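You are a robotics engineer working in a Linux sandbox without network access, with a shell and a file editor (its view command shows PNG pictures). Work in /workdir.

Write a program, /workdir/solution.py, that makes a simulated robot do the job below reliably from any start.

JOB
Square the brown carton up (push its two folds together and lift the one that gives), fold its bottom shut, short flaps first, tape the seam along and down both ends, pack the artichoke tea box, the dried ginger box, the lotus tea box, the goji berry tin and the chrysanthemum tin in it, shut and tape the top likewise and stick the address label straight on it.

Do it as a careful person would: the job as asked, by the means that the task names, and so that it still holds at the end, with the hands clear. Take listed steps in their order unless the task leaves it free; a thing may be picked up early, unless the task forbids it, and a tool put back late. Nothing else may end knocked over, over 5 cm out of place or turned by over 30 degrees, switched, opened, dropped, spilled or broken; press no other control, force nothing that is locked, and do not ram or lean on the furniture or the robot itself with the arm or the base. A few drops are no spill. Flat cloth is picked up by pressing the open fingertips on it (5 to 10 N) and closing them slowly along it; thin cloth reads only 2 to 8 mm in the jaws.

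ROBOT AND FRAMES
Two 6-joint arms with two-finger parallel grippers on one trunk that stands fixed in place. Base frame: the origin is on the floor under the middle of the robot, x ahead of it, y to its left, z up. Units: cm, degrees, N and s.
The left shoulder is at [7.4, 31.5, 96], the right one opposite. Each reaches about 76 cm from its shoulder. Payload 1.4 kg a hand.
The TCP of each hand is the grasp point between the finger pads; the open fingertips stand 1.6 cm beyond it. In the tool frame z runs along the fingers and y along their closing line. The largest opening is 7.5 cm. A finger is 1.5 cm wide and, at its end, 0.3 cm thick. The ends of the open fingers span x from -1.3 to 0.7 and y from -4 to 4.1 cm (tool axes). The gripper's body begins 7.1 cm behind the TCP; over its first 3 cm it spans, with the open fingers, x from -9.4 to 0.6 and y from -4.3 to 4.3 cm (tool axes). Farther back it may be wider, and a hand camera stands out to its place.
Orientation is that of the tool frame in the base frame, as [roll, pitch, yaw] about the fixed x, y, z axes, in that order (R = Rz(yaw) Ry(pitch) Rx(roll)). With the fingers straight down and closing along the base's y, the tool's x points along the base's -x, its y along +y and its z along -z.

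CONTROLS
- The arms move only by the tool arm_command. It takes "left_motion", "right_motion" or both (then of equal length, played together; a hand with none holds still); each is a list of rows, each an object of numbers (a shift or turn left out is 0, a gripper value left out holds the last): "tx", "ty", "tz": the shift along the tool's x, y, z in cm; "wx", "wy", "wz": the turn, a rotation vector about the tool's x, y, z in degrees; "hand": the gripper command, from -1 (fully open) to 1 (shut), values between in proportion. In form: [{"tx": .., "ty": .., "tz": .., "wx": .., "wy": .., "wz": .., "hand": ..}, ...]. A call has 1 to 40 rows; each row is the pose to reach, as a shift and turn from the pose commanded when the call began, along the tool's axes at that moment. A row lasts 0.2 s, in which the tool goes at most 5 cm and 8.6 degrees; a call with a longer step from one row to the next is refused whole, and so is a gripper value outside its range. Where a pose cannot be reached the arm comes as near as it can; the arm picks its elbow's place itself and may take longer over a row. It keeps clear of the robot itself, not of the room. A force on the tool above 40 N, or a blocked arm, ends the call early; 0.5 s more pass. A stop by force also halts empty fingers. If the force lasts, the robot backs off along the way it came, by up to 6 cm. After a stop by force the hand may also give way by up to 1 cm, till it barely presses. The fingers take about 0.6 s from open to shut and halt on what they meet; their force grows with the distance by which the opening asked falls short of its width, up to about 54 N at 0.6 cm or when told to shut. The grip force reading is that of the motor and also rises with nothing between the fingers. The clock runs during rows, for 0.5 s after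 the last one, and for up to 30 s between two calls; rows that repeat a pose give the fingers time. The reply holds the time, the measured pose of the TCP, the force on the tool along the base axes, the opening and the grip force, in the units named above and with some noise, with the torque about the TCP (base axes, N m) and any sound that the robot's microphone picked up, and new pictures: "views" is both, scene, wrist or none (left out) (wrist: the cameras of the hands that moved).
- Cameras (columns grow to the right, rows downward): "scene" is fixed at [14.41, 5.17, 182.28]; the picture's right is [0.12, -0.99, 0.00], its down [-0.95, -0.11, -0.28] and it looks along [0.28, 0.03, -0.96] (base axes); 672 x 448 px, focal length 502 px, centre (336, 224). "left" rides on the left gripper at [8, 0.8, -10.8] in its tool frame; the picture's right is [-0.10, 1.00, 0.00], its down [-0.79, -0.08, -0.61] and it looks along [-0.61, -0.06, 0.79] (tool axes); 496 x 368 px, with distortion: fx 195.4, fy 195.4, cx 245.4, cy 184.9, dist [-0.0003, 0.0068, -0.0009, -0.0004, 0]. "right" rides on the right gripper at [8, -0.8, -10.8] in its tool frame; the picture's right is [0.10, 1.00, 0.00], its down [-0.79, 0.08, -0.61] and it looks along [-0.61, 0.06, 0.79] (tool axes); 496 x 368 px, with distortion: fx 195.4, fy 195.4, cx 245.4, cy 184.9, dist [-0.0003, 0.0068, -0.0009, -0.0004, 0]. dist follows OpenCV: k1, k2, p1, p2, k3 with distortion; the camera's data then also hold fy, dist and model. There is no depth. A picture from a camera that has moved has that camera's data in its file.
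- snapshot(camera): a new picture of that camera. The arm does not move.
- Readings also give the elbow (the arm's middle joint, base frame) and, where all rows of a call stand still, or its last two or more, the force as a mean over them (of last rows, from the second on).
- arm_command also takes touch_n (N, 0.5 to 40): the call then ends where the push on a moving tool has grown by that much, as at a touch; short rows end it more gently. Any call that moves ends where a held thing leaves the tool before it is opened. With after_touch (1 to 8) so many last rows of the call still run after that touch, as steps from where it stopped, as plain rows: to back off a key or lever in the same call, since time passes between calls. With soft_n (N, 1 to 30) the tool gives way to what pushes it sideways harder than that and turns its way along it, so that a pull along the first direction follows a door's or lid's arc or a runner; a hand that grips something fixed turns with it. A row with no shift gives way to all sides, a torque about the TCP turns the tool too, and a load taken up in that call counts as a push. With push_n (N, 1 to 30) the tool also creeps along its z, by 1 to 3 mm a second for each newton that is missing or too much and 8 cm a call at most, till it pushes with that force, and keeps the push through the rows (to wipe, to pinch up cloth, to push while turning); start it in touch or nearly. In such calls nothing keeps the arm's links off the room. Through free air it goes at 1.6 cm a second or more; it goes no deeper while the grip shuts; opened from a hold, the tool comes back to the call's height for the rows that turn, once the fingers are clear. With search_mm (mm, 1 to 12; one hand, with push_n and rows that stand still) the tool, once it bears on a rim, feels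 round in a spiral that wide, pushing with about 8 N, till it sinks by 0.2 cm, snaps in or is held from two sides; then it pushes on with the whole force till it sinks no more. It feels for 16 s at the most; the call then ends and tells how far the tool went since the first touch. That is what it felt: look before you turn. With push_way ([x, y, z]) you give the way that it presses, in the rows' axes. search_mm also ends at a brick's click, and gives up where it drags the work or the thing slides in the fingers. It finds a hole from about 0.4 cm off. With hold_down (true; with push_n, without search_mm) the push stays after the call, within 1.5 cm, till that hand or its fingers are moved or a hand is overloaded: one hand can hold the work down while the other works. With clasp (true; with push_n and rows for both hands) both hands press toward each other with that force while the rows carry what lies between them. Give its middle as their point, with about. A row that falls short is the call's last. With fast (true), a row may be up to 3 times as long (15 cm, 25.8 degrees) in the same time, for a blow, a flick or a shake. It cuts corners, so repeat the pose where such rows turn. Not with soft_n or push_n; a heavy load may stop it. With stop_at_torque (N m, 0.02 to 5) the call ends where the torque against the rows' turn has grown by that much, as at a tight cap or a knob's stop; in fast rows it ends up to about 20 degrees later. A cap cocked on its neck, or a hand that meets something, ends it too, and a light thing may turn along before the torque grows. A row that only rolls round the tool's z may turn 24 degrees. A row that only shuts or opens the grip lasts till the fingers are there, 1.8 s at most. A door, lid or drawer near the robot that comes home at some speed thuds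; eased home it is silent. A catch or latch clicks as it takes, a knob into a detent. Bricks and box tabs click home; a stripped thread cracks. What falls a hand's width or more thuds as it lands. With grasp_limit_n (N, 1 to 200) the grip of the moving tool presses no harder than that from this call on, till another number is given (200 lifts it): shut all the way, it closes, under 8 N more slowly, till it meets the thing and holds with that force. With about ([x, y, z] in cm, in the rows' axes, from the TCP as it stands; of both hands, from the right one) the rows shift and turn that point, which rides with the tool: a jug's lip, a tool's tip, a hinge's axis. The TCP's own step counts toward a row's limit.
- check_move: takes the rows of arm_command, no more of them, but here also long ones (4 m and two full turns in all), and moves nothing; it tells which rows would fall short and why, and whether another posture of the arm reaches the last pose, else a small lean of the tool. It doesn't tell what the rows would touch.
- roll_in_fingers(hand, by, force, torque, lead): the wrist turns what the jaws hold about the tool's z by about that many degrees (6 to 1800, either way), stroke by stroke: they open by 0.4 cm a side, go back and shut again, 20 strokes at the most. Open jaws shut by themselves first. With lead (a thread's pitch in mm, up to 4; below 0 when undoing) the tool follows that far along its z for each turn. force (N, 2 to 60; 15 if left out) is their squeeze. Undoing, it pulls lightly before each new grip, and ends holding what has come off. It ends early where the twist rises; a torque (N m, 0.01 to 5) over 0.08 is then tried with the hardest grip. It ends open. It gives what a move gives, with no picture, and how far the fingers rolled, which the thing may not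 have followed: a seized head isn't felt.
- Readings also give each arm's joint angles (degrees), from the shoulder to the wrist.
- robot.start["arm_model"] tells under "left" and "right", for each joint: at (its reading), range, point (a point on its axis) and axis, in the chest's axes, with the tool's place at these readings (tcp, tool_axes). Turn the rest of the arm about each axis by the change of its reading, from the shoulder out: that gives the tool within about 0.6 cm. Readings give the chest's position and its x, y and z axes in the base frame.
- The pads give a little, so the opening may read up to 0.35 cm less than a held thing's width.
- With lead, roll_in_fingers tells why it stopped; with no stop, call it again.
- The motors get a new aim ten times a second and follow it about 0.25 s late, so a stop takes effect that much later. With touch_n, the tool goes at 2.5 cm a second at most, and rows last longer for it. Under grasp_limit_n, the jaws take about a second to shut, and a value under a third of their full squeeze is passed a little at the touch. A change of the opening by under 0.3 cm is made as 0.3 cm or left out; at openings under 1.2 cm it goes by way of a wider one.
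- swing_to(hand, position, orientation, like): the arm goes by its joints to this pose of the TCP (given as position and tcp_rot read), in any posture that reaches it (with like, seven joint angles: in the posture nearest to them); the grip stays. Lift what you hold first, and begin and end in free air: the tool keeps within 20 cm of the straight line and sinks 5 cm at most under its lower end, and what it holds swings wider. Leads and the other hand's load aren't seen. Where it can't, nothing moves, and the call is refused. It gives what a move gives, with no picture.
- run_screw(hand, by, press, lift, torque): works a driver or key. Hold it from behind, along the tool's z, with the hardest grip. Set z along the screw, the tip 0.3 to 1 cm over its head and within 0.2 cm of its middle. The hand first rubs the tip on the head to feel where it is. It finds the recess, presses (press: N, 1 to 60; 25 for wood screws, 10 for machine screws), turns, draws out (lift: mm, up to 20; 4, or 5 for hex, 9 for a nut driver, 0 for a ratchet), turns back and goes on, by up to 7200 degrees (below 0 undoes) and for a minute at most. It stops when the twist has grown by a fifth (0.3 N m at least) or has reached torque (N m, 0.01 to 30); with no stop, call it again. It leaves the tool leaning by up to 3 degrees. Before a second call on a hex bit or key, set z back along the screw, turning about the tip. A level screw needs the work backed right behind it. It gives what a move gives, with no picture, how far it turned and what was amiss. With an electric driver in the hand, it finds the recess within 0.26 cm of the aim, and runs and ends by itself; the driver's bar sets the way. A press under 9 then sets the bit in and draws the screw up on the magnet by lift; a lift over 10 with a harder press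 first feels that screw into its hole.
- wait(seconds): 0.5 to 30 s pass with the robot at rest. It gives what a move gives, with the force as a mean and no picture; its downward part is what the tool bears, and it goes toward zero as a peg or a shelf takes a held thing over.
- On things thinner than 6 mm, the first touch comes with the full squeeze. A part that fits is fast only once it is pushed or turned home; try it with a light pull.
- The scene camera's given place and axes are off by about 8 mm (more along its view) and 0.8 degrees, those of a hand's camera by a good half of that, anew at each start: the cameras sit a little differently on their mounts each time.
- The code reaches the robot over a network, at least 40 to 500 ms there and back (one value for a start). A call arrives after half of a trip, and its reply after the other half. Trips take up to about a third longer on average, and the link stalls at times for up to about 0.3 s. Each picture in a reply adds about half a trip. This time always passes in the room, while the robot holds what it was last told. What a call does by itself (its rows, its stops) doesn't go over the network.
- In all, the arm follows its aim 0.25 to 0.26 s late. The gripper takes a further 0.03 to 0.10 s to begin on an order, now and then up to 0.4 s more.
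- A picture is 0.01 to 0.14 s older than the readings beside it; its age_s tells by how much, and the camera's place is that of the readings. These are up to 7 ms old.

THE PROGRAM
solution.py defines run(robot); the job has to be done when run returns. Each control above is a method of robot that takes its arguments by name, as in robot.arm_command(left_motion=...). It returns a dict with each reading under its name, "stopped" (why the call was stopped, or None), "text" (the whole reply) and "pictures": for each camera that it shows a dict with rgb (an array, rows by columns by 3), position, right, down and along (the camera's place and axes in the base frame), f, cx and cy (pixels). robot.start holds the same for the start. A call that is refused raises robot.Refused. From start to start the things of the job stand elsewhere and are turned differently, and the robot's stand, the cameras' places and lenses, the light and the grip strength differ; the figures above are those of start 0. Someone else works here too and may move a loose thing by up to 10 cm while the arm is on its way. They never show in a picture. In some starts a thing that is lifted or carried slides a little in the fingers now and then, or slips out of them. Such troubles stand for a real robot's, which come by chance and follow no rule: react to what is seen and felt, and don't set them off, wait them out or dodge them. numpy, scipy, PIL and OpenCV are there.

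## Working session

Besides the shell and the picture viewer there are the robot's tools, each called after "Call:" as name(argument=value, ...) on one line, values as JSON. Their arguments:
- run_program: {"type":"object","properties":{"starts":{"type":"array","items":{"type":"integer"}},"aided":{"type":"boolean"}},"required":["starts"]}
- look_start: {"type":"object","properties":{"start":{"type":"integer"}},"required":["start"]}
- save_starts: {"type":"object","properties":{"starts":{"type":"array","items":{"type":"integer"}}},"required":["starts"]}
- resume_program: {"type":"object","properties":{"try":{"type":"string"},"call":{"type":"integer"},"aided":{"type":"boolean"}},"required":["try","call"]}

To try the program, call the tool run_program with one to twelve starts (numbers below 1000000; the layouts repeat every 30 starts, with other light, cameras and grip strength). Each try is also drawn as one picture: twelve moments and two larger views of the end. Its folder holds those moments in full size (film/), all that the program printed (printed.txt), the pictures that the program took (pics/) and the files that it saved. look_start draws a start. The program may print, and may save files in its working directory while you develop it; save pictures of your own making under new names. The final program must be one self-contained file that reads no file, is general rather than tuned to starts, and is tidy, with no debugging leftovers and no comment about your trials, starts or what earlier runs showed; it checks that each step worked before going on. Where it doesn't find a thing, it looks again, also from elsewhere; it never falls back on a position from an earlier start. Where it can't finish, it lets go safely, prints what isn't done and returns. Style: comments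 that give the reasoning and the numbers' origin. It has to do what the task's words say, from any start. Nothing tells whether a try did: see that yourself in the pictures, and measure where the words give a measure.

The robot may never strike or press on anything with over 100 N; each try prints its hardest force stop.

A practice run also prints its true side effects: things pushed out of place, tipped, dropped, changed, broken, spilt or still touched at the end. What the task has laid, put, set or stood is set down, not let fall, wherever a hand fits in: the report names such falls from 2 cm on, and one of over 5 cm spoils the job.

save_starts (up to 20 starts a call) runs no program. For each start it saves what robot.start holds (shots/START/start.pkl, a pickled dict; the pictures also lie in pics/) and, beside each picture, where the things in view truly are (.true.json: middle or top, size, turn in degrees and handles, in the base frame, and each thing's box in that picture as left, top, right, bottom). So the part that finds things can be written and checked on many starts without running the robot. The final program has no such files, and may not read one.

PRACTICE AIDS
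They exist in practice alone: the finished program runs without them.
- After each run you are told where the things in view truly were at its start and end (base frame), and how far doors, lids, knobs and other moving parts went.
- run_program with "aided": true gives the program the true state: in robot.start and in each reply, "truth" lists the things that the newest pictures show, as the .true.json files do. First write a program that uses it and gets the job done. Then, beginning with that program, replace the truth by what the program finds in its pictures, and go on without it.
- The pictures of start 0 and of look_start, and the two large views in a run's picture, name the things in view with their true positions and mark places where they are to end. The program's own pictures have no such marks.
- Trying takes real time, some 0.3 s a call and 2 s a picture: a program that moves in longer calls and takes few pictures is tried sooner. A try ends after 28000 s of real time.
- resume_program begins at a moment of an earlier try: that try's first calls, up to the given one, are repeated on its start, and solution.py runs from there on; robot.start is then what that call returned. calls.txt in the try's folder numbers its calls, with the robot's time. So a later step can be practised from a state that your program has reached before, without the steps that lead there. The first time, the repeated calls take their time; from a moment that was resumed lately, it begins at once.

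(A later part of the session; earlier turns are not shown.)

```bash
cd /workdir && cat src/f_poses.py && sed -n 1,330p src/g_job.py
```

```text
# ---------------------------------------------------------------- how the hands stand for each piece of work
# Each pose is given in the axes of what is worked on. The leans are those that keep the joints
# off their ends and the hand's body and camera off the flaps.

def tips(point, R, force=(0, 0, 0), at=None):
    return tip_at(vec(*point), R).pushing(force, at)


def dragging(floor, side, up=0):
    """A fingertip on the flat carton, near each end of its upper layer. Far out the hand has to
    point ahead; near the robot its camera would then meet the base plate."""
    pitch = np.interp(floor.p[0], [35, 45], [0, 15])
    if side == 'left':
        return floor @ tips((2.5, 7, 0.85 + up), tool(0, pitch, -15))
    return floor @ tips((2.5, -19, 1.2 + up), tool(20, pitch, 15))


LEFT_FOLD, RIGHT_FOLD = vec(0, 11.26, 0.15), vec(0, -26.8, 0.4)  # fingertips against the flat carton's folds
SPACER = 1.45  # with this opening and the outer finger on the table, the inner one meets the right fold halfway up


def at_left_fold(point, push=0, down=0):
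    return tips(point, tool(0, 8, -21), (0, -push, -down))


def at_right_fold(point, shear=FLAT, push=0, down=0, pitch=12):
    """The right fold swings about the far end of its wall."""
    return tips(point + WIDE * vec(0, cos(FLAT) - cos(shear), sin(shear) - sin(FLAT)), tool(0, pitch, 24), (0, push, -down))


def lifting(tilt, flap, along=4.5, hand=None, reach=0):
    """The right hand on the flap of the lying carton's upper wall, seen from the edge that the
    carton stands up about. The flap points at the robot (0) or up (90)."""
    hand = flap if hand is None else hand
    point = turn(tilt * Y) @ vec(-reach, 0, WIDE + 1.5 * CARD) + along * vec(-cos(flap), 0, sin(flap))
    return tips(point, frame(vec(cos(hand), 0, -sin(hand)) * cos(30) + Y * sin(30), -vec(sin(hand), 0, cos(hand))))


def hanging(reach):
    """How the carton is lifted clear: the tilt at which the hand is right over the edge, and how far beyond the edge's
    final place that should be. Once clear it swings to 75 degrees, which takes the edge back toward the robot."""
    return math.degrees(math.atan2(reach, WIDE + 1.5 * CARD)), 0.75 * (WIDE * sin(75) - reach * cos(75))


def folding_short(side, angle, force=0, off=0):
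    """A shut hand pushing a short flap (rim axes). Deeper in, it pushes nearer the hinge."""
    lean = 21 - angle / 11
    R = turn(-lean * X) @ tool(0, 33) if side == 'left' else turn(lean * X) @ tool(90, 20)
    along = max(4.6, 5.8 - 0.65 * (angle / 90) ** 2)
    return tips(on_flap(side, angle, along, 0.5 + off), R, -force * flap_normal(side, angle))


def holding_short(up=0, force=0):
    """The open left hand leans so that one fingertip presses the right flap down and the flank
    of the other the left flap. That spans 9.8 cm, and the gap between the flaps is 7.2."""
    R = turn(-25 * X) @ tool(0, 32)
    return Pose(vec(3.2, -5, up - 0.4) - R @ vec(0, -4.05, 1.6), R).pushing(-force * Z)


BOTH = 3.2  # the opening with which one hand holds both long flaps


def rolling(wall, angle, back=0, force=(0, 0, 0), hand=None, opening=CARD):
    """A hand that pinches a flap and turns with it, so that nothing shoves the carton: the left one for the
    short flaps, the right one from the end for the long flaps (low for the near one, to pass the end of the
    far one). If it turns less than the flap (hand), it is open and only its outer finger bears on the flap."""
    hand = angle if hand is None else hand
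    if wall in ('near', 'far'):
        upright, along = tool(90, 66 if wall == 'near' else 55), -(8 + back / 2) * Y
    else:
        upright, along = tool(0, 33), (1 - back / 2) * X
    face = on_flap(wall, angle, 5.7 + back, CARD / 2 + 0.3 * sin(angle - hand))
    return tips(face - opening / 2 * flap_normal(wall, hand) + along, turn(hand * np.cross(OUT[wall], Z)) @ upright, force)


def pressing(wall, angle=90, force=0):
    return rolling(wall, angle, 0, -force * flap_normal(wall, angle), 0, BOTH)


def holding_near(up=0, force=0):
    return tips((-2.2, 3, 0.45 + up), tool(0, 50), -force * Z)


def bracing(up=0, force=0):
    """The shut right hand steadies the carton from the far side of the seam, spun so that its wedge points away from the gun."""
    return tips((6.3, -9.5, 0.35 + up), tool(129, 74, 0, 75), -force * Z)


GUN_GRIP = Pose([-18.5, 3.1, -1], frame([sin(10), 0, -cos(10)], -Y))  # the left hand in the gun's axes


def gun_over(y, z, lean):
    """The gun with its roller over the seam (rim axes); it lays tape toward +y, and the handle leans that way."""
    along = -Z * cos(lean) - Y * sin(lean)
    return Pose([0, y, z], np.column_stack([along, np.cross(-X, along), -X]))


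TOP, END = CARD / 2 + ROLLER_R, LONG / 2 + CARD + ROLLER_R  # the roller's middle on the top and on an end wall
TAIL = -5.5  # how far the tape goes down each end, as on the instruction board
# The roller's way as (y, z, lean, push along y, push down, speed). It rounds both corners a little wide, since a roller
# caught on a corner shoves the carton. It lays no tape with the handle leaning far back from the wall's normal,
# and an upright gun brings its roll near the right elbow.
TAPE_RIGHT = [(-LONG / 2, TOP + 2.5, 12, 0, 0, 16), (-END - 1.7, TOP + 1, 6, 0, 0, 10), (-END - 1.7, -1, 0, 0, 0, 12),
              (-END - 1.7, TAIL + 1, -8, 0, 0, 12), (-END, TAIL + 1, -8, 0, 0, 3), (-END, TAIL + 1, -8, 4, 0, 4), (-END, -0.8, -8, 4, 0, 4),
              (-END, TOP + 1.2, 2, 0, 0, 5), (0.3 - LONG / 2, TOP + 1, 6, 0, 0, 6), (0.6 - LONG / 2, TOP, 6, 0, 5, 5)]
TAPE_TOP = [(-5, TOP, 10, 1, 5, 5), (2, TOP, 20, 1, 5, 6), (5, TOP, 32, 1, 5, 8), (8, TOP, 46, 0.5, 5, 8)]
LEAN, PUSH = 86, 5
TAPE_LEFT = [(10.4, TOP, 56, 0, 4, 8), (END + 0.9, TOP, 68, 0, 0, 8), (END + 0.9, -1, LEAN - 6, 0, 0, 8), (END, -1.2, LEAN - 2, -PUSH, 0, 4),
             (END, TAIL, LEAN, -PUSH, 1, 4), (END, TAIL - 0.2, LEAN, -PUSH, 1, 0.5), (END + 2.5, TAIL, LEAN, 0, 0, 8), (END + 3, 7, 45, 0, 0, 16)]


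def aloft(hand):
    """Held level, the gun bends the wrist by 8 degrees, and at the end of a call the robot may take
    that for a blocked arm. So in free air the hand dips (rim axes), which shortens the gun's lever by a third."""
    return Pose(hand.p - [6, 0, 3], turn(35 * Y) @ hand.R)


CLASPS = dict(left=(1, 38, 25, 45), right=(-1, 40, 60, 120))


def clasping(side, force=0, off=0):
    """A fingertip against an end wall, seen from the point midway between the hands. The rest
    of the hand stays beyond the wall's plane, so that the carton can turn past it."""
    sign, lean, swing, spin = CLASPS[side]
    back = vec(-cos(swing), 0, sin(swing))
    R = frame(-sign * Y * sin(lean) - back * cos(lean), np.cross(back, Y)) @ turn(spin * Z)
    return tips(sign * (LONG / 2 + CARD + 0.3 + off) * Y, R, -sign * force * Y)


# The clasp lies this far from the far wall and over the table: level with the carton's centre of
# gravity and 4.5 cm on this side of it, so that the lifted carton tips away by its own weight.
CLASP_BACK, CLASP_UP = 12.4, 11.6


def laying_down(start, end):
    """The point between the hands while they lift the standing carton, tip it and let it down on its far wall."""
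    first = start @ Pose([WIDE / 2 + CARD - CLASP_BACK, 0, CLASP_UP])
    foot = end @ Pose(-(HIGH / 2 + FLAP) * X)
    arc = [foot @ Pose(turn(tilt * Y) @ vec(-CLASP_BACK, 0, CLASP_UP) + up * Z, turn(hands * Y))
           for tilt, hands, up in ((35, 42, 2.4), (45, 44, 0.6), (55, 44, 0), (67, 44, 0), (79, 44, 0), (90, 44, 0))]
    middle = first.toward(arc[0], 0.4)
    return [first, first + 1.5 * Z, middle + (arc[0].p[2] - 1.5 - middle.p[2]) * Z] + arc


FLOOR = 1.5 * CARD - HIGH  # of the upright carton, below its rim
# Places in the carton as (x, y, pitch), in two rows. The hand is 20 cm long in a 22 cm opening,
# so it reaches the ends pitched, with its camera toward the middle.
SLOTS = {'box': [(3.5, 6, 35), (3.5, -6, 35), (-3.5, 6.4, 35)], 'tin': [(-3.5, -0.3, 0), (-3.5, -7.2, 37)]}
GRIP_UP = 0.8  # the TCP over the middle of a thing
PAD = 0.6  # the middle of an upright finger's pad lies this far beside the TCP
OVER_FLAPS = HIGH + FLAP + 1


def packing(slot, up=0):
    """The hand comes down in the middle. Below, it leans so that its outer finger runs along the wall
    and the wrist's motor keeps off the far flap."""
    x, y, pitch = slot
    share = np.interp(up, [5, 11], [1, 0])
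    lean = share * (12 if x > 0 else -8) + np.interp(up, [11, OVER_FLAPS], [0, 14])
    return Pose([share * x, y, FLOOR + BOX[2] / 2 + GRIP_UP + 0.3 + up], turn(-lean * Y) @ tool(90 * np.sign(y), pitch))


# The right hand's ways to pinch the label, in the label's axes, the most level first. It overhangs the feeder's peel plate by 2.4 cm.
PINCHED = 1.5
LABEL_GRIPS = [tip_at(vec(PINCHED - LABEL[0] / 2, 0, 0.2), tool(yaw, pitch, 0, 90)) for pitch in (66, 58, 50) for yaw in (0, 12, -12, 24, -24)]
LABEL_PLACE = Pose([3.1, 0, CARD / 2], turn(90 * Z))  # beside the seam and along it (rim axes), as on the instruction board


def tilted(grip, pitch):
    """The same grip with the fingers turned to another pitch about the pinch."""
    pinch = Pose((PINCHED - LABEL[0] / 2) * X)
    return pinch @ Pose(R=turn((math.degrees(math.acos(-grip.R[2, 2])) - pitch) * Y)) @ pinch.inv() @ grip


def labelling(grip, up):
    """The hand that holds the label's near end so far over its place, while the far end lies there."""
    free = LABEL[0] - PINCHED
    return LABEL_PLACE @ (tilted(grip, 64) + (free - math.sqrt(free ** 2 - min(up, 4) ** 2), 0, 0.5 + up))


def smoothing(along, across, up=0, force=0):
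    """The shut left hand on the label."""
    return tips(LABEL_PLACE @ vec(along, across, 0.3 + up), tool(0, 30, -12), -force * Z)


# ---------------------------------------------------------------- the job

REST = dict(left=Pose([27, 36, 102], tool(-35, 25)), right=Pose([27, -36, 102], tool(35, 25)))
LOOKOUTS = [REST] + [dict(left=Pose([x, y, z], tool(-yaw, pitch)), right=Pose([x, -y, z], tool(yaw, pitch)))
                     for x, y, z, yaw, pitch in ((27, 47, 99, 35, 15), (38, 26, 103, 10, 28))]
SHUT = dict(left=0, right=0)
ATTEMPTS = 5


class Job:
    """Each step starts from what was last seen, so that it can be taken up again after a mishap."""

    def __init__(self, robot):
        self.world = World()
        self.arms = Arms(robot, self.world.obstacles)
        self.eyes = Eyes(robot, self.arms, self.world)
        self.homes = {}  # where each thing was picked up
        self.packed, self.label_grip = [], None
        self.maybe = []  # the other states that the carton may be in if a step goes wrong
        self.flaps_held = self.taped = False

    @property
    def carton(self):
        return self.world.carton

    def steps(self):
        return [('finding the things', self.survey),
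                ('squaring the carton', self.square),
                ('standing it bottom up', self.stand_bottom_up),
                ('folding the bottom shut', self.fold_shut),
                ('taping the bottom', self.tape),
                ('laying it on its side', self.lay_down),
                ('standing it upright', self.stand_upright),
                ('packing', self.pack),
                ('folding the top shut', self.fold_shut),
                ('taping the top', self.tape),
                ('sticking the label on', self.stick_label),
                ('smoothing the label', self.smooth_label)]

    def attempt(self, step):
        for tries in range(ATTEMPTS):
            try:
                if tries:
                    self.let_go(keep=['address label'])  # it would cling to the fingers
                    self.take_stock()
                step()
                self.maybe = []
                return
            except Trouble as trouble:
                note('TROUBLE', trouble); film(self)  #D
                if tries == ATTEMPTS - 1:
                    raise

    # ------------------------------------------------------------ looking

    def survey(self):
        for poses in LOOKOUTS:
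            self.arms.travel(SHUT, **poses)
            before = self.eyes.save()
            missing = self.eyes.survey()
            note('missing', missing)  #D
            if not missing:
                for name in ('carton', *LOOSE): show_look(self, name)  #D
                return
            self.eyes.restore(before)
        raise Trouble('cannot find the ' + ', '.join(missing))

    def take_stock(self):
        if self.carton:
            for poses in LOOKOUTS:
                self.arms.travel(SHUT, **poses)
                found = self.eyes.look_at_carton(others=self.maybe, scan=() if self.carton.lying or self.taped else OUT)
                show_look(self, 'carton')  #D
                if found:
                    return
            raise Trouble('cannot find the carton')

    def see(self, *cameras, **doubts):
        found = self.eyes.look_at_carton(*cameras, **doubts)
        show_look(self, 'carton')  #D
        if not found:
            raise Trouble('the carton is not as expected')

    def approach(self, opening=None, scan=(), **goals):
        """Go to poses near the carton and look at it from there."""
        place = self.carton.place
        self.arms.travel(opening, **goals)
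        self.see(scan=scan)
        far, round_ = place.gap(self.carton.place)
        if far > 3 or round_ > 12:
            raise Trouble('the carton has moved')

    def reach_for(self, name, side, opening, choose_grip, back):
        """Bring the open fingers round a thing, again if it has been moved meanwhile. Gives the grip, in the thing's axes."""
        arms, places = self.arms, self.world.places
        for _ in range(5):
            grip = choose_grip()
            arms.travel({side: opening}, **{side: places[name] @ (grip + back)})
            if self.stays(name, side, grip, 2):
                place = places[name]
                arms.try_move(**{side: [place @ (grip + back / 2), place @ grip]}, speed=7, rest=1)
                show(self, 'round', name)  #D
                if arms.tip(side)[2] < (place @ grip @ TIP)[2] + 1.5 and self.stays(name, side, grip, 1.5):
                    return grip
                arms.try_move(**{side: place @ (grip + back)}, speed=10)
            if not self.eyes.sure(name):
                self.seek(name)
        raise Trouble('the %s does not stay in place' % name)

    def stays(self, name, side, grip, within):
        before = self.world.places[name]
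        found = self.eyes.look_at(name, 'scene', side)
        show_look(self, name)  #D
        after = self.world.places[name]
        return found and norm(after @ grip.p - before @ grip.p) < within and before.gap(after)[1] < 12

    def seek(self, name):
        """A good may also have fallen into the carton."""
        for poses in LOOKOUTS + [dict(left=self.carton.rim @ packing(slot, OVER_FLAPS)) for slot in SLOTS['box'][:2] if name in GOODS]:
            self.arms.travel(**poses)
            found = self.eyes.look_at(name, *CAMERAS, within=200)
            show_look(self, name)  #D
            if found and self.in_carton(name):
                raise Trouble('the %s has fallen into the carton' % name)
            if found:
                return
        raise Trouble('cannot find the ' + name)

    def viewpoint(self, side, point, normal):
        """A comfortable pose from which a hand's camera looks squarely at a point, past its fingers."""
        arms, mount = self.arms, self.eyes.mount[side]
        poses, merits = [], []
        for _ in range(500):
            way = unit(normal + 0.5 * Z + arms.dice.normal(0, 0.4, 3))
            eye = point + arms.dice.uniform(17, 28) * way
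            R = tool(heading(point - eye) + arms.dice.uniform(-45, 45), arms.dice.uniform(0, 55), arms.dice.uniform(-15, 15))
            pose = Pose(eye - R @ mount.p, R)
            across, down, ahead = (pose @ mount).inv() @ point
            if abs(across) < 0.9 * ahead and -0.65 * ahead < down < 0.5 * abs(across) - 0.2 * ahead:
                poses.append(pose)
                merits.append(way @ normal - pose.gap(arms.goal[side])[0] / 150)
        eases = arms.ease(side, poses, self.world.obstacles(), hand_balls(arms.width(side)))
        note('place view ease %.1f' % eases[int(np.argmax(np.minimum(eases, 3) + merits))])  #D
        return poses[int(np.argmax(np.minimum(eases, 3) + merits))]

    # ------------------------------------------------------------ holding and letting go

    def hold(self, name, side, grip, balls):
        place, home = self.world.places[name], self.homes.get(name)
        if not home or home.gap(place)[0] > 3:
            self.homes[name] = place
        self.world.places[name], self.world.holder[name] = grip.inv(), side
        self.eyes.doubt(name, SLIDE, anew=True)
        self.arms.held[side] = np.c_[grip.inv() @ balls[:, :3], balls[:, 3]]

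    def release(self, name, place):
        side = self.world.holder.pop(name)
        self.world.places[name] = place
        self.eyes.doubt(name, on_table(1, 8 * (name not in TINS), 0.3 * (name in GOODS)), anew=True)
        self.arms.load[side], self.arms.held[side] = None, np.zeros((0, 4))

    def check_held(self, name):
        if self.arms.width(self.world.holder[name]) < GRIPPED[name] - 1:
            self.release(name, self.homes[name])
            raise Trouble('the %s has slipped out' % name)

    def put_back(self, name):
        arms, side = self.arms, self.world.holder[name]
        home = self.homes[name] @ self.world.places[name].inv()
        arms.travel(**{side: home + 8 * Z})
        arms.try_move(**{side: [home + 2.5 * Z, home]}, speed=7)
        self.release(name, self.homes[name])
        arms.try_move(**{side: home}, speed=4)
        arms.grip(side, min(GRIPPED[name] + 2.6, 7.5), grasp_limit_n=200)
        arms.try_move(**{side: home + 9 * Z}, speed=12)

    def let_go(self, keep=()):
        """Draw both hands back from whatever they touch, and put back what they hold."""
        arms, holder = self.arms, self.world.holder
        self.flaps_held = False
        if self.carton and not self.taped:  # folded flaps spring back by two fifths, and the long ones hold the short ones down
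            pinned = self.flap('near') > 36
            for wall in OUT:
                rest = 52 if wall in ('near', 'far') else 90 if pinned else 66
                self.carton.set_flaps(min(self.flap(wall), rest), wall)
        for side in SIDES:
            pose = arms.pose(side)
            if side not in holder.values() and 0.1 < arms.width(side) < 1:
                arms.try_move(**{side: pose}, opening={side: 2}, rest=2)
            if pose.gap(REST[side])[0] > 5:
                pose = pose @ Pose(-3.5 * Z * (side not in holder.values()))
                arms.try_move(**{side: [pose + 0.5 * Z, pose + 6 * Z]}, speed=8)
        for name in sorted(set(holder) - set(keep)):
            self.check_held(name)
            self.put_back(name)
        arms.travel(SHUT, **REST)

    # ------------------------------------------------------------ where to work

    def ease(self, hands, shapes=(), hold=(), without=()):
        """How comfortable each of some plans is, in cm: the least gap between the room and the hands'
        poses, the carton's shapes or (on the table) the points in hold. hands: (side, balls, poses of each plan)."""
        blocks = self.world.room(without)
        eases = [self.arms.ease(side, [p for plan in plans for p in plan], blocks, balls).reshape(len(plans), -1).min(1)
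                 for side, balls, plans in hands]
        if len(shapes):
            eases += [block.gap(np.array(shapes)) for block in blocks]
        if len(hold):
            eases.append(self.world.from_edge(np.array(hold)).min(1))
        return np.min(eases, axis=0)

    def best_place(self, ease, guess, spread=(3, 3, 5), pull=0.03):
        """A random search, ever finer, for a place that is comfortable (3 cm is plenty) and near the guess."""
        guess = best = vec(*guess.p[:2], yaw_of(guess))
        for scale, count in ((2, 100), (1, 40), (0.6, 30), (0.35, 30), (0.2, 20)):
            tries = np.vstack([best, best + self.arms.dice.normal(0, scale, (count, 3)) * spread])
            eases = np.minimum(ease([spot(*t) for t in tries]), 3)
            pick = np.argmax(eases - pull * np.linalg.norm((tries - guess) * [1, 1, 0.4], axis=1))
            best = tries[pick]
        note('place', f1(best), 'ease %.1f' % eases[pick])  #D
        return spot(*best), eases[pick]

    def ease_at(self, places, hands, shape, hold=(), without=()):
        """The same for work whose poses, shape and footing are given in the axes of its place."""
        return self.ease([(side, balls, [[place @ p for p in poses] for place in places]) for side, balls, poses in hands],
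                         [np.c_[place @ shape[:, :3], shape[:, 3]] for place in places],
                         [place @ np.array(hold) for place in places] if len(hold) else (), without)

    # ------------------------------------------------------------ squaring

    def ease_to_square(self, floors):
        return np.max([self.ease_to_push(floors, pitch) for pitch in (12, 26)], axis=0)

    def ease_to_push(self, floors, pitch):
        right = [at_right_fold(RIGHT_FOLD - Y * (shear == FLAT), shear, pitch=pitch) for shear in (FLAT, 20, 45, 90)]
        hands = [('left', hand_balls(0), [at_left_fold(LEFT_FOLD + Y)]), ('right', hand_balls(SPACER), right)]
        shape = Carton(Pose(-WIDE / 2 * Y)).points()
        return self.ease_at(floors, hands, shape, [LEFT_FOLD - 2 * X, RIGHT_FOLD - 2 * X])

    def ease_to_overbend(self, floors):
        edge = Pose((HIGH / 2 + FLAP) * X)
        hands = [('left', hand_balls(0), [at_left_fold(LEFT_FOLD + Y)]),
                 ('right', hand_balls(SPACER), [at_right_fold(RIGHT_FOLD, shear) for shear in (90, 135)]),
                 ('right', hand_balls(5), [edge @ lifting(0, 0, along, 30, HIGH + FLAP) for along in (4.3, 10.5)])]
        shape = np.vstack([Carton(Pose(-WIDE / 2 * cos(shear) * Y), shear=shear).points() for shear in (90, 135)])
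        return self.ease_at(floors, hands, shape, [LEFT_FOLD - 4 * X, -LEFT_FOLD - 4 * X])

    def square(self):
        for force in (17, 22, 27):
            if self.carton.shear < 8:
                self.drag_into_place()
            if abs(self.carton.shear - 90) > 12:
                self.push_folds(force)
            if abs(self.carton.shear - 90) < 12:
                return
        raise Trouble('the carton does not stay square')

    def drag_into_place(self):
        """The hands need room beside both folds."""
        arms = self.arms
        goal, best = self.best_place(self.ease_to_square, self.carton.floor.toward(spot(41, -1, 0), 0.5))
        for _ in range(4):
            floor = self.carton.floor
            if self.ease_to_square([floor])[0] > min(0.6 * best, best - 0.3, 1.5):
                return
            self.approach(SHUT, **{s: dragging(floor, s, 7) for s in SIDES})
            floor = self.carton.floor
            way = self.drag_way(floor, goal)
            arms.try_move(**{s: [dragging(floor, s, 2), dragging(floor, s, -0.6)] for s in SIDES}, speed=10)
            pressed = {s: [dragging(floor, s).pushing(-4.5 * Z)] for s in SIDES}
            for place in way:
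                for s in SIDES:
                    pose = dragging(place, s)
                    slide = pose.p - pressed[s][-1].p
                    pressed[s].append(pose.pushing(2.4 * slide / max(norm(slide), 0.3) - 4.5 * Z))
            arms.try_move(**pressed, speed=8, spin=15)
            arms.move(**{s: [Pose(arms.pose(s).p, arms.goal[s].R) + up * Z for up in (0, 7)] for s in SIDES})
            self.carton.place = goal @ Pose(-WIDE / 2 * Y)
            self.see()

    def drag_way(self, start, goal):
        """Straight, or round a corner if the flat carton would brush something."""
        shape, ways = Carton(Pose(-WIDE / 2 * Y)).points(), []
        for along_x, along_y, turned in ((0.5, 0.5, 0.5), (1, 0, 0), (1, 0, 1), (0, 1, 0), (0, 1, 1), (0, 0, 1)):
            via = Pose(start.p + (goal.p - start.p) * [along_x, along_y, 0], start.toward(goal, turned).R)
            ways.append([start.toward(via, 0.5), via, via.toward(goal, 0.5), goal])
        eases = [min(self.ease_at(way, [], shape).min(), 1.5) for way in ways]
        return ways[int(np.argmax(eases))]

    def push_folds(self, force):
        """Push the folds together and lift the right one; then bend the walls past square, as they spring back."""
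        arms, floor, start = self.arms, self.carton.floor, self.carton.shear if self.carton.shear > 8 else FLAT
        pitch = max((12, 19, 26), key=lambda pitch: min(self.ease_to_push([floor], pitch)[0], 2))
        note('pitch', pitch, '%.1f' % self.ease_to_push([floor], pitch)[0])  #D

        def both(left, right, shear, push, down=0):
            return dict(left=floor @ at_left_fold(left, push, 2), right=floor @ at_right_fold(right, shear, push, down, pitch))

        def beside(left, right, *ups):
            return dict(left=[floor @ at_left_fold(left + Y + up * Z) for up in ups],
                        right=[floor @ at_right_fold(right - Y + up * Z, start, pitch=pitch) for up in ups])

        def tips_at():
            return [floor.inv() @ arms.tip(side) for side in SIDES]

        def back_off():
            arms.move(**beside(left, right, 0.5, 7), speed=10)
            self.see(others=self.maybe)

        left, right = LEFT_FOLD, RIGHT_FOLD
        self.approach(dict(left=0, right=SPACER), **{s: poses[0] for s, poses in beside(left, right, 6).items()})
        floor = self.carton.floor
        self.maybe = [Carton(floor @ Pose(-WIDE / 2 * cos(shear) * Y), shear=shear) for shear in (FLAT, 15, 30, 50, 70, 90)]
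        if start == FLAT:  # the folds are 3 mm thin, so the fingertips take their height from the table
            arms.try_move(**beside(left, right, 2, -0.9), speed=4)
            left, right = (vec(*fold[:2], tip[2]) for fold, tip in zip((left, right), tips_at()))
            show(self, 'landed', f1(left), f1(right))  #D
            if left[2] > LEFT_FOLD[2] + 0.7 or right[2] > RIGHT_FOLD[2] + 0.8 + 0.7 * sin(pitch):
                return back_off()
            arms.try_move(**both(left, right, FLAT, 3, 2), speed=5)
            arms.try_move(**both(left, right, FLAT, 6), speed=5)
            left, right = tips_at()
            show(self, 'touch', f1(left), f1(right))  #D
            for shear, push in ((10, 10), (11, force), (20, 0.7 * force), (35, 8)):
                arms.try_move(**both(left, right, shear, push, push * sin(shear) / 2.5), speed=6, rest=2 if shear < 20 else 0)
                nearer = norm(left - right) - norm(np.subtract(*tips_at()))
                show(self, 'th%d' % shear, 'span %.2f' % nearer)  #D
                if nearer > 3:  # a finger has slipped over its fold
```

```bash
cd /workdir && sed -n 330,812p src/g_job.py
```

```text
                if nearer > 3:  # a finger has slipped over its fold
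                    break
            if not 0.9 < nearer < 3:  # the folds come 1.7 cm nearer if it has opened this far
                arms.try_move(**both(left, right, FLAT, 2), speed=8)
                return back_off()
        else:
            arms.try_move(**beside(left, right, 2, 0), speed=4)
            arms.try_move(**both(left, right, start, 3), speed=4)
        rising = [both(left, right, *stage) for stage in ((35, 8, 1.8), (55, 5.6, 3.6), (75, 4.8, 4.2), (90, 4.5, 4.6)) if stage[0] >= min(start, 90)]
        arms.try_move(**{s: [poses[s] for poses in rising] for s in SIDES}, speed=8)
        self.overbend(floor, left, right)

    def overbend(self, floor, left, right):
        """With a fingertip at each fold of the squared carton; left and right are where they met the flat one."""
        arms = self.arms
        floor, _ = self.best_place(self.ease_to_overbend, floor)
        arms.try_move(left=floor @ at_left_fold(left, 5.5, 1), right=floor @ at_right_fold(right, 90, 3.5, 4.6), speed=6, spin=10)
        show(self, 'shift')  #D

        def leaning(shear, onward, inward):
            return floor @ at_right_fold(right, shear, onward * sin(shear) + inward * cos(shear), inward * sin(shear) - onward * cos(shear))

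        # From here the right hand's own weight on the wall keeps the carton from sliding.
        arms.try_move(left=floor @ at_left_fold(left, 2, 1), right=leaning(100, 2.5, 7), speed=6)
        arms.move(left=[floor @ at_left_fold(left + [0, 1, 1]), floor @ at_left_fold(left + [0, 4, 9])], speed=12)
        self.world.carton = Carton(floor @ Pose(-WIDE / 2 * cos(100) * Y), shear=100)
        arms.travel(left=REST['left'])
        arms.try_move(right=[leaning(shear, 2.5, inward) for shear, inward in ((112, 5), (125, 4), (135, 3.5))], speed=8)
        show(self, 'over')  #D
        arms.wait(8)  # the creases give a little more with time
        arms.move(right=[floor @ at_right_fold(right, shear, 0, down) for shear, down in ((125, 3), (112, 2), (100, 1.5), (90, 1))]
                  + [floor @ at_right_fold(right + [0, -4, 4], 90)], speed=8)
        self.world.carton = Carton(floor, shear=90)
        self.see(others=self.maybe)

    # ------------------------------------------------------------ turning the carton

    def ease_to_work(self, places, upright):
        """For all that is done to the standing carton."""
        carton = Carton(Pose(), lying=False, shear=90)
        carton.flaps['lower', 'near'] = 90 * upright
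        rim, shut, gun = carton.rim, hand_balls(0), np.vstack([hand_balls(2.2), np.c_[GUN_GRIP.inv() @ GUN_BALLS[:, :3], GUN_BALLS[:, 3]]])
        edge = rim.inv() @ Pose(-(WIDE / 2 + CARD) * X)
        over, ahead = hanging(rim.p[2])
        stood = [edge @ lifting(90, 87, along, reach=rim.p[2]) + X for along in (4.5, 9.5)] + [edge @ lifting(over, 87, reach=rim.p[2]) + (ahead, 0, 3)]
        taping = [gun_over(*station[:3]) @ GUN_GRIP for station in (TAPE_RIGHT[1], TAPE_RIGHT[3], TAPE_LEFT[2], TAPE_LEFT[-2])]
        hands = [('left', shut, [folding_short('left', 0, off=2), holding_short(9.5), holding_near(), rolling('left', 40), rolling('right', 0, 4)]),
                 ('right', shut, [folding_short('right', 0, off=2), rolling('near', 0, 4), rolling('near', 60), rolling('far', 0, 4), rolling('far', 60),
                                  pressing('near'), pressing('far'), bracing(3)] + stood)]
        if upright:
            hands.append(('left', shut, [packing(slot, up) for slot in SLOTS['box'] + SLOTS['tin'] for up in (0, 5, OVER_FLAPS)]))
        else:
            hands += [(s, shut, [rim.inv() @ laying_down(Pose(), Pose())[0] @ clasping(s, off=2)]) for s in SIDES]
        swept = np.vstack([carton.points(), beads((-10.5, -11, 3), (-10.5, 11, 3), 0, 5), beads((10, -11, 10), (10, 11, 10), 0, 5)])  # as it swings
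        corners = [(-8.5, -4, 0), (0, -12, 0), (8.5, -12, 0)]  # the nearest corner may stand over the table's edge
        with_gun = self.ease_at(places, [('left', gun, [rim @ p for p in taping])], swept, without=['tape gun'])
        others = self.ease_at(places, [(s, b, [rim @ p for p in poses]) for s, b, poses in hands], swept, corners)
        bodies = [self.arms.chain[s].body(self.arms.chain[s].solve([place @ rim @ pose for place in places]), balls)
                  for s, balls, pose in (('left', gun, taping[0]), ('right', shut, bracing()))]
        return np.min([with_gun, others, gap_between(*bodies) - 3], axis=0)  # the gun's roll comes near the right elbow

    def stand_bottom_up(self):
        self.stand_up(False)

    def stand_upright(self):
        self.stand_up(True)

    def stand_up(self, upright):
        """Lift the lying carton by its upper flap till it hangs, and set it down on its far end."""
        if not self.carton.lying:
            return
        if abs(self.carton.shear - 90) > 12:
            self.square()
        arms = self.arms
        place, _ = self.best_place(lambda places: self.ease_to_work(places, upright), spot(42, 1, -45), (2, 2, 3))
        beyond = HIGH / 2 + (CARD / 2 if upright else FLAP)
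        reach = beyond + HIGH / 2
        self.approach(dict(right=5), left=REST['left'], right=self.carton.place @ Pose(beyond * X) @ lifting(0, 0, 10.5, 30, reach) + 2 * Z)
        self.maybe = [self.carton.copy(), self.carton.copy(place=place @ Pose(-(WIDE / 2 + beyond) * X)), self.carton.copy(place=place, lying=False)]
        start, end = self.carton.place @ Pose(beyond * X), place @ Pose(-(WIDE / 2 + CARD - 0.6) * X)
        arms.move(right=start @ lifting(0, 0, 4.3, 30, reach), speed=8)
        arms.move(right=start @ lifting(0, 15, 4.3, 30, reach), opening=dict(right=2), speed=8)
        arms.move(right=start @ lifting(0, 30, reach=reach), opening=dict(right=0), rest=3)
        show(self, 'pinch')  #D
        if not 0.1 < arms.width('right') < 0.8:
            raise Trouble('the flap is not between the fingers')
        over, ahead = hanging(reach)
        arms.try_move(right=[start.toward(end @ Pose((ahead - 3) * X), share) @ lifting(over * share, 30 + 57 * share, reach=reach) for share in (0.33, 0.66, 1)]
                      + [end @ (lifting(over, 87, reach=reach) + (ahead, 0, 2.7))], speed=10, rest=3)
        show(self, 'hang', 'red tape gun')  #D
        arms.try_move(right=[(end @ lifting(tilt, 87, reach=reach)).pushing(-1.5 * Z) for tilt in (73, 81, 90)], speed=8)
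        show(self, 'down')  #D
        arms.try_move(right=end @ lifting(90, 87, reach=reach), opening=dict(right=2.5), rest=3)
        arms.move(right=end @ lifting(90, 87, 9.5, reach=reach), speed=10)
        self.carton.place, self.carton.lying = place, False
        self.see(others=self.maybe)
        if self.carton.lying:
            raise Trouble('the carton has not stood up')

    def ease_to_lay(self, start, ends):
        edge, reach = Pose((HIGH + CARD) / 2 * X), HIGH + CARD / 2
        ways = [laying_down(start, end) for end in ends]
        hands = [(s, hand_balls(0), [[point @ clasping(s) for point in way] + [way[-1] @ clasping(s, off=2)] for way in ways]) for s in SIDES]
        lying = self.carton.copy(place=Pose())
        lying.turn_over()
        lift = [('right', hand_balls(5), [edge @ lifting(0, 0, along, 30, reach) for along in (4.3, 10.5)])]
        feet = [(-HIGH / 2 - FLAP, y, 0) for y in (-8, 8)]
        return np.minimum(self.ease(hands), self.ease_at(ends, lift, lying.points(), feet))

    def lay_down(self):
        """Clasp the ends, lift, tip it away and let it down. The hands cannot turn all the way
        with it, so for the last third it stands on its edge and turns between them."""
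        if self.carton.lying:
            return
        arms, start = self.arms, self.carton.place
        end, _ = self.best_place(lambda ends: self.ease_to_lay(start, ends), spot(start.p[0] + 6, start.p[1] - 5, -18))
        self.approach(SHUT, **{s: laying_down(start, end)[0] @ clasping(s, off=2.5) for s in SIDES})
        way, lying = laying_down(self.carton.place, end), self.carton.copy(place=end)
        lying.turn_over()
        self.maybe = [self.carton.copy(), self.carton.copy(place=end @ Pose(-15 * X)), lying.copy()]
        arms.try_move(**{s: [way[0] @ clasping(s, off=0.5), way[0] @ clasping(s, 2), way[0] @ clasping(s, 10.5)] for s in SIDES}, speed=4, rest=2)
        show(self, 'clasp')  #D
        for k in range(1, len(way)):  #D
            arms.try_move(**{s: way[k] @ clasping(s, 10.5) for s in SIDES}, speed=7, spin=25); film(self); show(self, 'lay%d' % k)  #D
        if 0:  #D
            arms.try_move(**{s: [point @ clasping(s, 10.5) for point in way[1:]] for s in SIDES}, speed=7, spin=25)
        arms.move(**{s: [way[-1] @ clasping(s), way[-1] @ clasping(s, off=2.5)] for s in SIDES}, speed=5)
        self.world.carton = lying
        arms.move(**{s: [way[-1] @ clasping(s, off=3) + up * Z for up in (0, 5)] for s in SIDES}, speed=10)
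        self.see(others=self.maybe)
        if not self.carton.lying:
            raise Trouble('the carton has not tipped over')

    # ------------------------------------------------------------ folding

    def flap(self, wall):
        return self.carton.flaps['upper', wall]

    def fold_shut(self):
        """Ends with the right hand holding both long flaps down."""
        self.taped = False
        if min(self.flap('left'), self.flap('right')) < 50 and max(self.flap('near'), self.flap('far')) < 18:
            self.fold_short_flaps()
        self.fold_long_flaps()

    def pinch(self, side, wall):
        """From over a flap's edge."""
        self.arms.move(**{side: [self.carton.rim @ rolling(wall, self.flap(wall), back) for back in (4, 0)]}, speed=7)
        if not 0.1 < self.arms.grip(side, 0) < 0.8:
            raise Trouble('the %s flap is not between the fingers' % wall)
        show(self, 'pinched')  #D

    def roll(self, side, wall, angle, force=0):
        """Turn a pinched flap in. At the end the hand takes up so much of its spring."""
        poses = [rolling(wall, a, force=-3 * Z) for a in np.linspace(self.flap(wall), angle, 5)[1:]]
        if force:
            poses[-1] = rolling(wall, angle, force=-force * flap_normal(wall, angle))
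        self.arms.try_move(**{side: [self.carton.rim @ pose for pose in poses]}, speed=6, spin=24)
        self.carton.set_flaps(angle, wall)
        show(self, 'rolled ' + wall)  #D

    def lag(self, side, normal):
        """How far a fingertip has stayed behind, along a direction in the carton's axes."""
        return (self.arms.tip(side) - self.arms.goal[side] @ TIP) @ self.carton.rim.R @ normal

    def fold_short_flaps(self):
        """Crease each in the fingers: pushed, a new crease shoves the light carton away. Then push both
        at once, so that the pushes cancel, and well past flat: they spring back by two fifths."""
        arms = self.arms
        for wall in ('right', 'left'):
            if self.flap(wall) < 11:
                self.approach(dict(left=4, right=0), left=self.carton.rim @ rolling(wall, self.flap(wall), 5), right=REST['right'])
                self.pinch('left', wall)
                self.roll('left', wall, 40)
                arms.move(left=[self.carton.rim @ rolling(wall, angle) for angle in (31, 22)], speed=8, spin=30)
                arms.grip('left', 2.5)
                arms.move(left=self.carton.rim @ rolling(wall, 22, 4.5), speed=10)
                self.carton.set_flaps(18, wall)
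        before = min(self.flap('left'), self.flap('right'))
        self.approach(SHUT, **{s: self.carton.rim @ folding_short(s, before, off=3.5) for s in SIDES})
        rim, force = self.carton.rim, dict.fromkeys(SIDES, 4.0)
        arms.move(**{s: [rim @ folding_short(s, before, off=off) for off in (1.2, -0.2)] for s in SIDES}, speed=5)
        for angle in (max(45, before + 15), 85, 126):
            for _ in range(3):
                arms.try_move(**{s: [rim @ folding_short(s, a, force[s]) for a in ((before + angle) / 2, angle)] for s in SIDES}, speed=7)
                lags, before = {s: self.lag(s, flap_normal(s, angle)) for s in SIDES}, angle
                force = {s: float(np.clip(force[s] + 1.3 * lags[s], 2, 10)) for s in SIDES}  # the arms give 1 cm to 1.3 N
                show(self, 'short%d' % angle, f1(force.values()))  #D
                if max(lags.values()) < 0.7:
                    break
        arms.move(**{s: [rim @ folding_short(s, 100, force[s] / 2), rim @ folding_short(s, 70), rim @ folding_short(s, 60, off=2),
                         rim @ folding_short(s, 60, off=2) + 6 * Z] for s in SIDES}, speed=10)
        self.carton.set_flaps(66, 'left', 'right')

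    def fold_long_flaps(self):
        """A long flap jams on short flaps that stand up, so the left hand holds those down
        until the near flap lies on them, and then the near flap until the far one is down too."""
        arms, force = self.arms, 6.5
        if self.flap('near') < 36:
            self.approach(dict(left=7.5, right=4), SIDES, left=self.carton.rim @ holding_short(10), right=self.carton.rim @ rolling('near', self.flap('near'), 5))
            if min(self.flap('left'), self.flap('right')) < 45:
                raise Trouble('a short flap has not folded')
            rim = self.carton.rim
            arms.try_move(left=[rim @ holding_short(4), rim @ holding_short(0, 2.5)], speed=7)
            self.pinch('right', 'near')
            self.roll('right', 'near', 40)
            film(self)  #D
            arms.move(left=[rim @ holding_short(2), rim @ holding_short(7)], speed=12)
            self.turn_down('near', force)
        else:
            self.approach(dict(left=0, right=BOTH), left=self.carton.rim @ holding_near(12), right=self.carton.rim @ pressing('near', self.flap('near')) + 5 * Z)
            rim = self.carton.rim
        force = self.press_home('near', force)
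        arms.move(left=[rim @ holding_near(5), rim @ holding_near(1.5)], opening=dict(left=0), speed=12)
        arms.try_move(left=[rim @ holding_near(), rim @ holding_near(0, force + 1)], speed=5)
        far = self.flap('far')
        arms.move(right=[rim @ pressing('near'), rim @ pressing('near') + 9 * Z,
                         rim @ (rolling('far', far, 5) if far < 36 else pressing('far', far) + 4 * Z)], opening=dict(right=4 if far < 36 else BOTH), speed=12)
        self.carton.set_flaps(90, 'left', 'right', 'near')
        self.see(scan=['near'])
        if self.flap('near') < 72:
            raise Trouble('the near flap has come up again')
        if far < 36:
            self.pinch('right', 'far')
            self.turn_down('far', force)
        self.press_home('far', force)
        arms.try_move(left=[rim @ holding_near(), rim @ holding_near(8)], right=self.carton.rim @ pressing('far', 90, 11), speed=8)
        self.carton.set_flaps(90, *OUT)
        self.see(scan=['near', 'far'])
        if min(self.flap('near'), self.flap('far')) < 72:
            raise Trouble('the long flaps are not held down')
        self.carton.set_flaps(90, *OUT)
        self.flaps_held = True

    def turn_down(self, wall, force):
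        """The hand cannot turn all the way with a pinched flap. From 60 degrees on a push no longer shoves
        the carton, so there it opens and turns back, which brings the inner finger out from under the flap."""
        self.roll('right', wall, 60, 0.8 * force)
        for angle, hand, opening in ((60, 32, 1.8), (66, 0, BOTH)):
            self.arms.try_move(right=self.carton.rim @ rolling(wall, angle, 0, -force * flap_normal(wall, angle), hand, opening), opening=dict(right=opening))
        self.carton.set_flaps(66, wall)
        film(self); show(self, 'unrolled')  #D

    def press_home(self, wall, force):
        """Gives the force that it took."""
        start = self.flap(wall)
        way = [(angle, np.interp(angle, (46, 66), (0.3, 1))) for angle in np.linspace(start, 90, 4)]
        for _ in range(3):
            self.arms.try_move(right=[self.carton.rim @ pressing(wall, angle, share * force) for angle, share in way], speed=6)
            lag, way = self.lag('right', Z), way[-1:]
            show(self, wall + '90', '%.1f' % force)  #D
            if lag < 0.4:
                break
            force = min(force + 0.8 + 1.3 * lag, 11)
        if abs(lag) > 1.2:  # it jams, or the finger has slipped off
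            raise Trouble('the %s flap does not go down' % wall)
        return force

    # ------------------------------------------------------------ taping

    def take_gun(self):
        arms = self.arms
        self.reach_for('tape gun', 'left', 5, lambda: GUN_GRIP, 9 * Z)
        if abs(arms.grip('left', 0, grasp_limit_n=200) - GRIPPED['tape gun']) > 0.5:
            arms.grip('left', 5)
            raise Trouble('the tape gun is not between the fingers')
        self.hold('tape gun', 'left', GUN_GRIP, GUN_BALLS)
        arms.load['left'] = GUN_WEIGHT * Z, GUN_GRIP.inv() @ GUN_BALANCE
        self.eyes.doubt('left arm', (0, 0.7, 0.7, 0.7, 0.3, 0.3))  # the load bends the arm beyond what the motors feel
        arms.move(left=arms.goal['left'] + 9 * Z, speed=10)

    def with_gun(self, y, z, lean, onward=0, down=0):
        """The left hand's pose for a place of the roller, however the gun sits in the fingers."""
        gun = self.world.places['tape gun']
        return self.carton.rim @ (gun_over(y, z, lean) @ gun.inv()).pushing((0, onward, -down), gun.p)

    def gun_aloft(self, y, z, lean):
        return self.carton.rim @ aloft(self.carton.rim.inv() @ self.with_gun(y, z, lean))

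    def roller(self):
        return self.carton.rim.inv() @ self.eyes.place('tape gun').p

    def check_gun(self):
        self.check_held('tape gun')
        found = self.eyes.look_at_held('tape gun', *CAMERAS)
        show_look(self, 'tape gun')  #D
        far, round_ = (self.world.places['tape gun'] @ GUN_GRIP).gap(Pose())
        if not found or far > 3 or round_ > 15:
            raise Trouble('the tape gun has slid in the fingers')

    def tape(self):
        """A short piece holds the flaps, so that the right hand can get out of the way of the whole strip."""
        if not self.flaps_held and not self.taped:
            self.fold_shut()
        if self.flaps_held or not self.check_tape():
            self.take_gun()
            if self.flaps_held:
                self.tack()
            self.lay_strip()
            self.put_back('tape gun')
            if not self.check_tape():
                raise Trouble('the tape does not cover the seam and both ends')

    def check_flaps(self):
        """The long flaps come up together, and the pictures may show it of only one."""
        self.taped = min(self.flap('near'), self.flap('far')) > 72
        self.carton.set_flaps(90, *OUT)
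        if not self.taped:
            raise Trouble('the tape does not hold the flaps')

    def too_low(self):
        """By how much the roller is lower than the joints tell; for when it bears on the top."""
        show(self, 'roller', f1(self.roller()))  #D
        return np.clip(self.roller()[2] - TOP, -1, 2)

    def tack(self):
        arms, gun = self.arms, self.with_gun
        self.approach(left=self.gun_aloft(2, TOP + 4, 15))
        self.check_gun()
        arms.try_move(left=[gun(2, TOP + 3, 15), gun(2, TOP + 0.2, 15), gun(2, TOP + 0.5, 15, 0, 5)], speed=(8, 4, 4), rest=2)
        top = TOP + self.too_low()
        arms.try_move(left=[gun(9, top, 18, 1, 5), gun(9.4, top + 1, 18), gun(9.4, top + 13, 20), self.gun_aloft(9.4, TOP + 4, 20)],
                      speed=(4, 4, 8, 14))  # the tape tears on the blade once 12 cm hang free
        arms.move(right=[self.carton.rim @ pressing('far') + up * Z for up in (0, 5)], speed=5)
        self.flaps_held = False
        self.see(scan=['near', 'far'])
        self.check_flaps()

    def run_gun(self, stations, raised=0, then=()):
        poses = [self.with_gun(y, z + raised, lean, onward, down) for y, z, lean, onward, down, _ in stations]
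        return self.arms.try_move(left=poses + list(then), speed=[station[-1] for station in stations] + [16] * len(then))

    def lay_strip(self):
        """Each call ends with the roller on the top, which then bears the gun."""
        arms = self.arms
        self.approach(dict(right=0), left=self.gun_aloft(-3, TOP + 4, 12), right=self.carton.rim @ bracing(4))
        self.check_gun()
        rim = self.carton.rim
        arms.move(right=[rim @ bracing(1), rim @ bracing(-0.3), rim @ bracing(force=10)], speed=5)
        if self.run_gun(TAPE_RIGHT):
            film(self)  #D
            raised = self.too_low()
            self.check_held('tape gun')
            if self.run_gun(TAPE_TOP, raised):
                show(self, 'top', f1(self.roller()))  #D
                self.check_held('tape gun')
                self.run_gun(TAPE_LEFT, raised, [self.gun_aloft(END - 2, TOP + 4, 25)])
                show(self, 'taped')  #D
                return arms.move(right=[rim @ bracing(), rim @ bracing(5)], speed=8)
        raise Trouble('the tape gun was held up')

    def check_tape(self):
        """Each hand looks at its end wall, and the scene camera at the top."""
        rim = self.carton.rim
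        ends = {s: (rim @ (OUT[s] * (LONG / 2 + CARD) - 2 * Z), rim.R @ OUT[s]) for s in SIDES}
        self.approach(SHUT, ['near', 'far'], **{s: self.viewpoint(s, *ends[s]) for s in SIDES})
        self.check_flaps()
        rim = self.carton.rim
        parts = [([(x, y, CARD / 2) for x in (-0.8, 0.8) for y in range(-10, 11, 2)], Z)]
        parts += [([OUT[s] * (LONG / 2 + CARD) + [x, 0, -z] for x in (-0.6, 0.6) for z in (1, 2, 3)], OUT[s]) for s in SIDES]
        likes = [self.eyes.shows('orange', rim @ np.array(points, float), rim.R @ normal) for points, normal in parts]
        note('tape', *[''.join('?' if v != v else '%d' % min(9, v * 10) for v in like) for like in likes])  #D
        return all((like < 0.3).mean() < 0.15 for like in likes)

    # ------------------------------------------------------------ packing

    def pack(self):
        """The nearest first, as the hand reaches over its place for the others."""
        shoulder, places = self.arms.chain['left'].points[0], self.world.places
        self.taped = False
        while len(self.packed) < len(GOODS):
            name = min((name for name in GOODS if name not in self.packed), key=lambda name: norm(places[name].p - shoulder))
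            if not self.in_carton(name):
                self.put_in(name, SLOTS['box' if GOODS[name] is BOX else 'tin'][sum(GOODS[other] is GOODS[name] for other in self.packed)])
            self.packed.append(name)
            del self.world.places[name]  # from here on it is hidden

    def grasp_for(self, name, pitch):
        """Across a box or a tin, from the easiest side. Out of reach, the hand comes a little
        askew, which the box follows as the fingers shut, and if need be it leans toward it."""
        pose, size = self.world.places[name], GOODS[name]
        yaws = np.add.outer((0, 180), (-20, -10, 0, 10, 20)).ravel() if size is BOX else range(0, 360, 15)
        ways = np.array([(yaw, lean) for yaw in yaws for lean in range(-30, 31, 5)])
        grasps = [Pose(GRIP_UP * Z, turn(yaw * Z) @ turn(lean * X) @ tool(0, pitch)) @ Pose(PAD * (pitch == 0) * X) for yaw, lean in ways]
        poses = [pose @ grasp + up * Z for grasp in grasps for up in (0, 7)]
        blocks = self.world.room(without=[name]) + list(self.carton.plates().values())
        eases = self.arms.ease('left', poses, blocks, hand_balls(size[1] + 1.6)).reshape(-1, 2).min(1)
        pick = int(np.argmax(np.minimum(eases, 1.5) - 0.04 * abs(ways[:, 1]) - 0.015 * abs(wrap(ways[:, 0], 180)) * (size is BOX)))
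        note('grasp', name, ways[pick], 'ease %.1f' % eases[pick])  #D
        return grasps[pick]

    def in_carton(self, name):
        x, y, z = self.carton.rim.inv() @ self.world.places[name].p
        return name in GOODS and abs(x) < WIDE / 2 and abs(y) < LONG / 2 and z < 0

    def put_in(self, name, slot):
        arms, world = self.arms, self.world
        arms.travel(right=REST['right'])
        grip = self.reach_for(name, 'left', 7.2, lambda: self.grasp_for(name, slot[2]), 7 * Z)
        width = arms.grip('left', 0, grasp_limit_n=12)
        if not 3.6 < width < 6.2:
            arms.grip('left', 7.2, grasp_limit_n=200)
            raise Trouble('the %s is not between the fingers' % name)
        show(self, 'grip', name)  #D
        self.hold(name, 'left', grip, beads(*np.outer((-1, 1), X) * (GOODS[name][0] - GRIPPED[name]) / 2, 2.9, 2))
        arms.try_move(left=arms.goal['left'] + 7 * Z, speed=10)
        self.check_held(name)
        self.approach(left=self.carton.rim @ packing(slot, OVER_FLAPS))
        self.check_held(name)
        rim = self.carton.rim
        arms.try_move(left=[rim @ packing(slot, up) for up in (OVER_FLAPS - 1, 11, 5)], speed=10)
        film(self); show(self, 'in', name)  #D
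        arms.try_move(left=rim @ packing(slot, -0.4), speed=5, rest=1)
        show(self, 'set', name)  #D
        self.release(name, rim @ Pose([slot[0], slot[1], FLOOR + BOX[2] / 2], turn(90 * Z)))
        arms.grip('left', max(arms.width('left'), GRIPPED[name]) + 0.8, grasp_limit_n=200)
        arms.try_move(left=[rim @ packing(slot, up) for up in (5, 11, OVER_FLAPS)], speed=12)
        self.eyes.look_at(name, 'scene', 'left', within=5); show_look(self, name); show(self, 'out', name)  #D

    # ------------------------------------------------------------ the label

    def grip_for_label(self):
        blocks = self.world.room(without=['address label', 'label feeder']) + list(self.carton.plates().values())
        poses = [self.world.places['address label'] @ (grip + shift) for grip in LABEL_GRIPS for shift in (0 * X, -4 * X, 8 * Z - 4 * X)]
        eases = self.arms.ease('right', poses, blocks, hand_balls(3)).reshape(-1, 3).min(1)
        note('grasp label', int(np.argmax(np.minimum(eases, 1.5))), 'ease %.1f' % eases.max())  #D
        return LABEL_GRIPS[int(np.argmax(np.minimum(eases, 1.5)))]

    def take_label(self):
        arms, name = self.arms, 'address label'
        arms.travel(left=REST['left'])
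        grip = self.label_grip = self.reach_for(name, 'right', 3.5, self.grip_for_label, -4.5 * X)
        label = self.world.places[name]
        arms.grip('right', 0)
        show(self, 'label', name)  #D
        arms.try_move(right=[label @ (grip + shift) for shift in ((-0.5, 0, 1.5), (-2, 0, 5), (-4, 0, 9))], speed=5)
        self.hold(name, 'right', tilted(grip, 102), np.vstack([beads((-4, y, 0), (4.5, y, 0), 2, 3) for y in (-2, 2)]))  # it droops by 12 degrees
        self.eyes.doubt(name, (0.5, 0.5, 0.5, 8, 0, 3))
        show(self, 'peeled', name)  #D
        self.eyes.take('scene', 'right')
        bare = self.eyes.shows('dark', label @ np.array([(x, y, 0) for x in (1, 3, 5) for y in (-2.5, 0, 2.5)]), Z)
        note('feeder', bare.round(1))  #D
        if (bare > 0.5).sum() < 3 <= (bare < 0.5).sum():
            self.release(name, label)
            raise Trouble('the label is still on the feeder')

    def stick_label(self):
        """The label clings to the lower finger, so the left hand holds it down while that one draws out."""
        arms, name = self.arms, 'address label'
        if name not in self.world.holder:
            self.take_label()
        grip = self.label_grip
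        self.approach(dict(left=0), left=self.carton.rim @ smoothing(9, 0, 7), right=self.carton.rim @ labelling(grip, 10))
        rim = self.carton.rim
        show(self, 'over', name)  #D
        arms.try_move(right=[rim @ labelling(grip, up) for up in (4, 2, 1, 0)], speed=5)
        film(self, 'scene', 'left'); show(self, 'down', name)  #D
        arms.try_move(left=[rim @ smoothing(3, 0, 3), rim @ smoothing(3, 0), rim @ smoothing(3, 0, 0, 6)], speed=6, rest=2)
        show(self, 'held', name)  #D
        arms.try_move(right=rim @ labelling(grip, 0.5), opening=dict(right=1.2), rest=2)
        arms.try_move(right=[rim @ Pose(shift) @ labelling(grip, 0.5) for shift in ((0, -3, 0.2), (0, -6, 1.5), (0, -8, 6))], speed=4)
        self.release(name, rim @ LABEL_PLACE)
        arms.try_move(left=[rim @ smoothing(3, 0), rim @ smoothing(3, 0, 4)], speed=8)
        film(self, 'scene', 'left', 'right'); show(self, 'free', name)  #D

    def smooth_label(self):
        """From the middle outward."""
        arms, name = self.arms, 'address label'
        self.approach(SHUT, left=self.carton.rim @ smoothing(3, 0, 5), right=REST['right'])
        rim = self.carton.rim
        for across, first, last in ((0, 3, -5), (2.4, 0, 5), (2.4, 0, -5), (-2.4, 0, 5), (-2.4, 0, -5)):
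            arms.move(left=[rim @ smoothing(first, across, 1.5), rim @ smoothing(first, across), rim @ smoothing(first, across, 0, 5),
                            rim @ smoothing(last, across, 0, 5), rim @ smoothing(last, across, 1.5)], speed=6)
        show(self, 'smoothed', name)  #D
        arms.move(left=rim @ smoothing(0, 0, 8))
        self.approach(**REST)
        self.world.places[name] = self.carton.rim @ LABEL_PLACE
        found = self.eyes.look_at(name, *CAMERAS, within=5)
        show_look(self, name)  #D
        off, crooked = (self.carton.rim @ LABEL_PLACE).gap(self.world.places[name])
        note('label off %.1f crooked %.1f' % (off, crooked), found)  #D
        if not found or off > 3 or crooked > 8:
            raise Trouble('the label does not lie straight on the carton')
```

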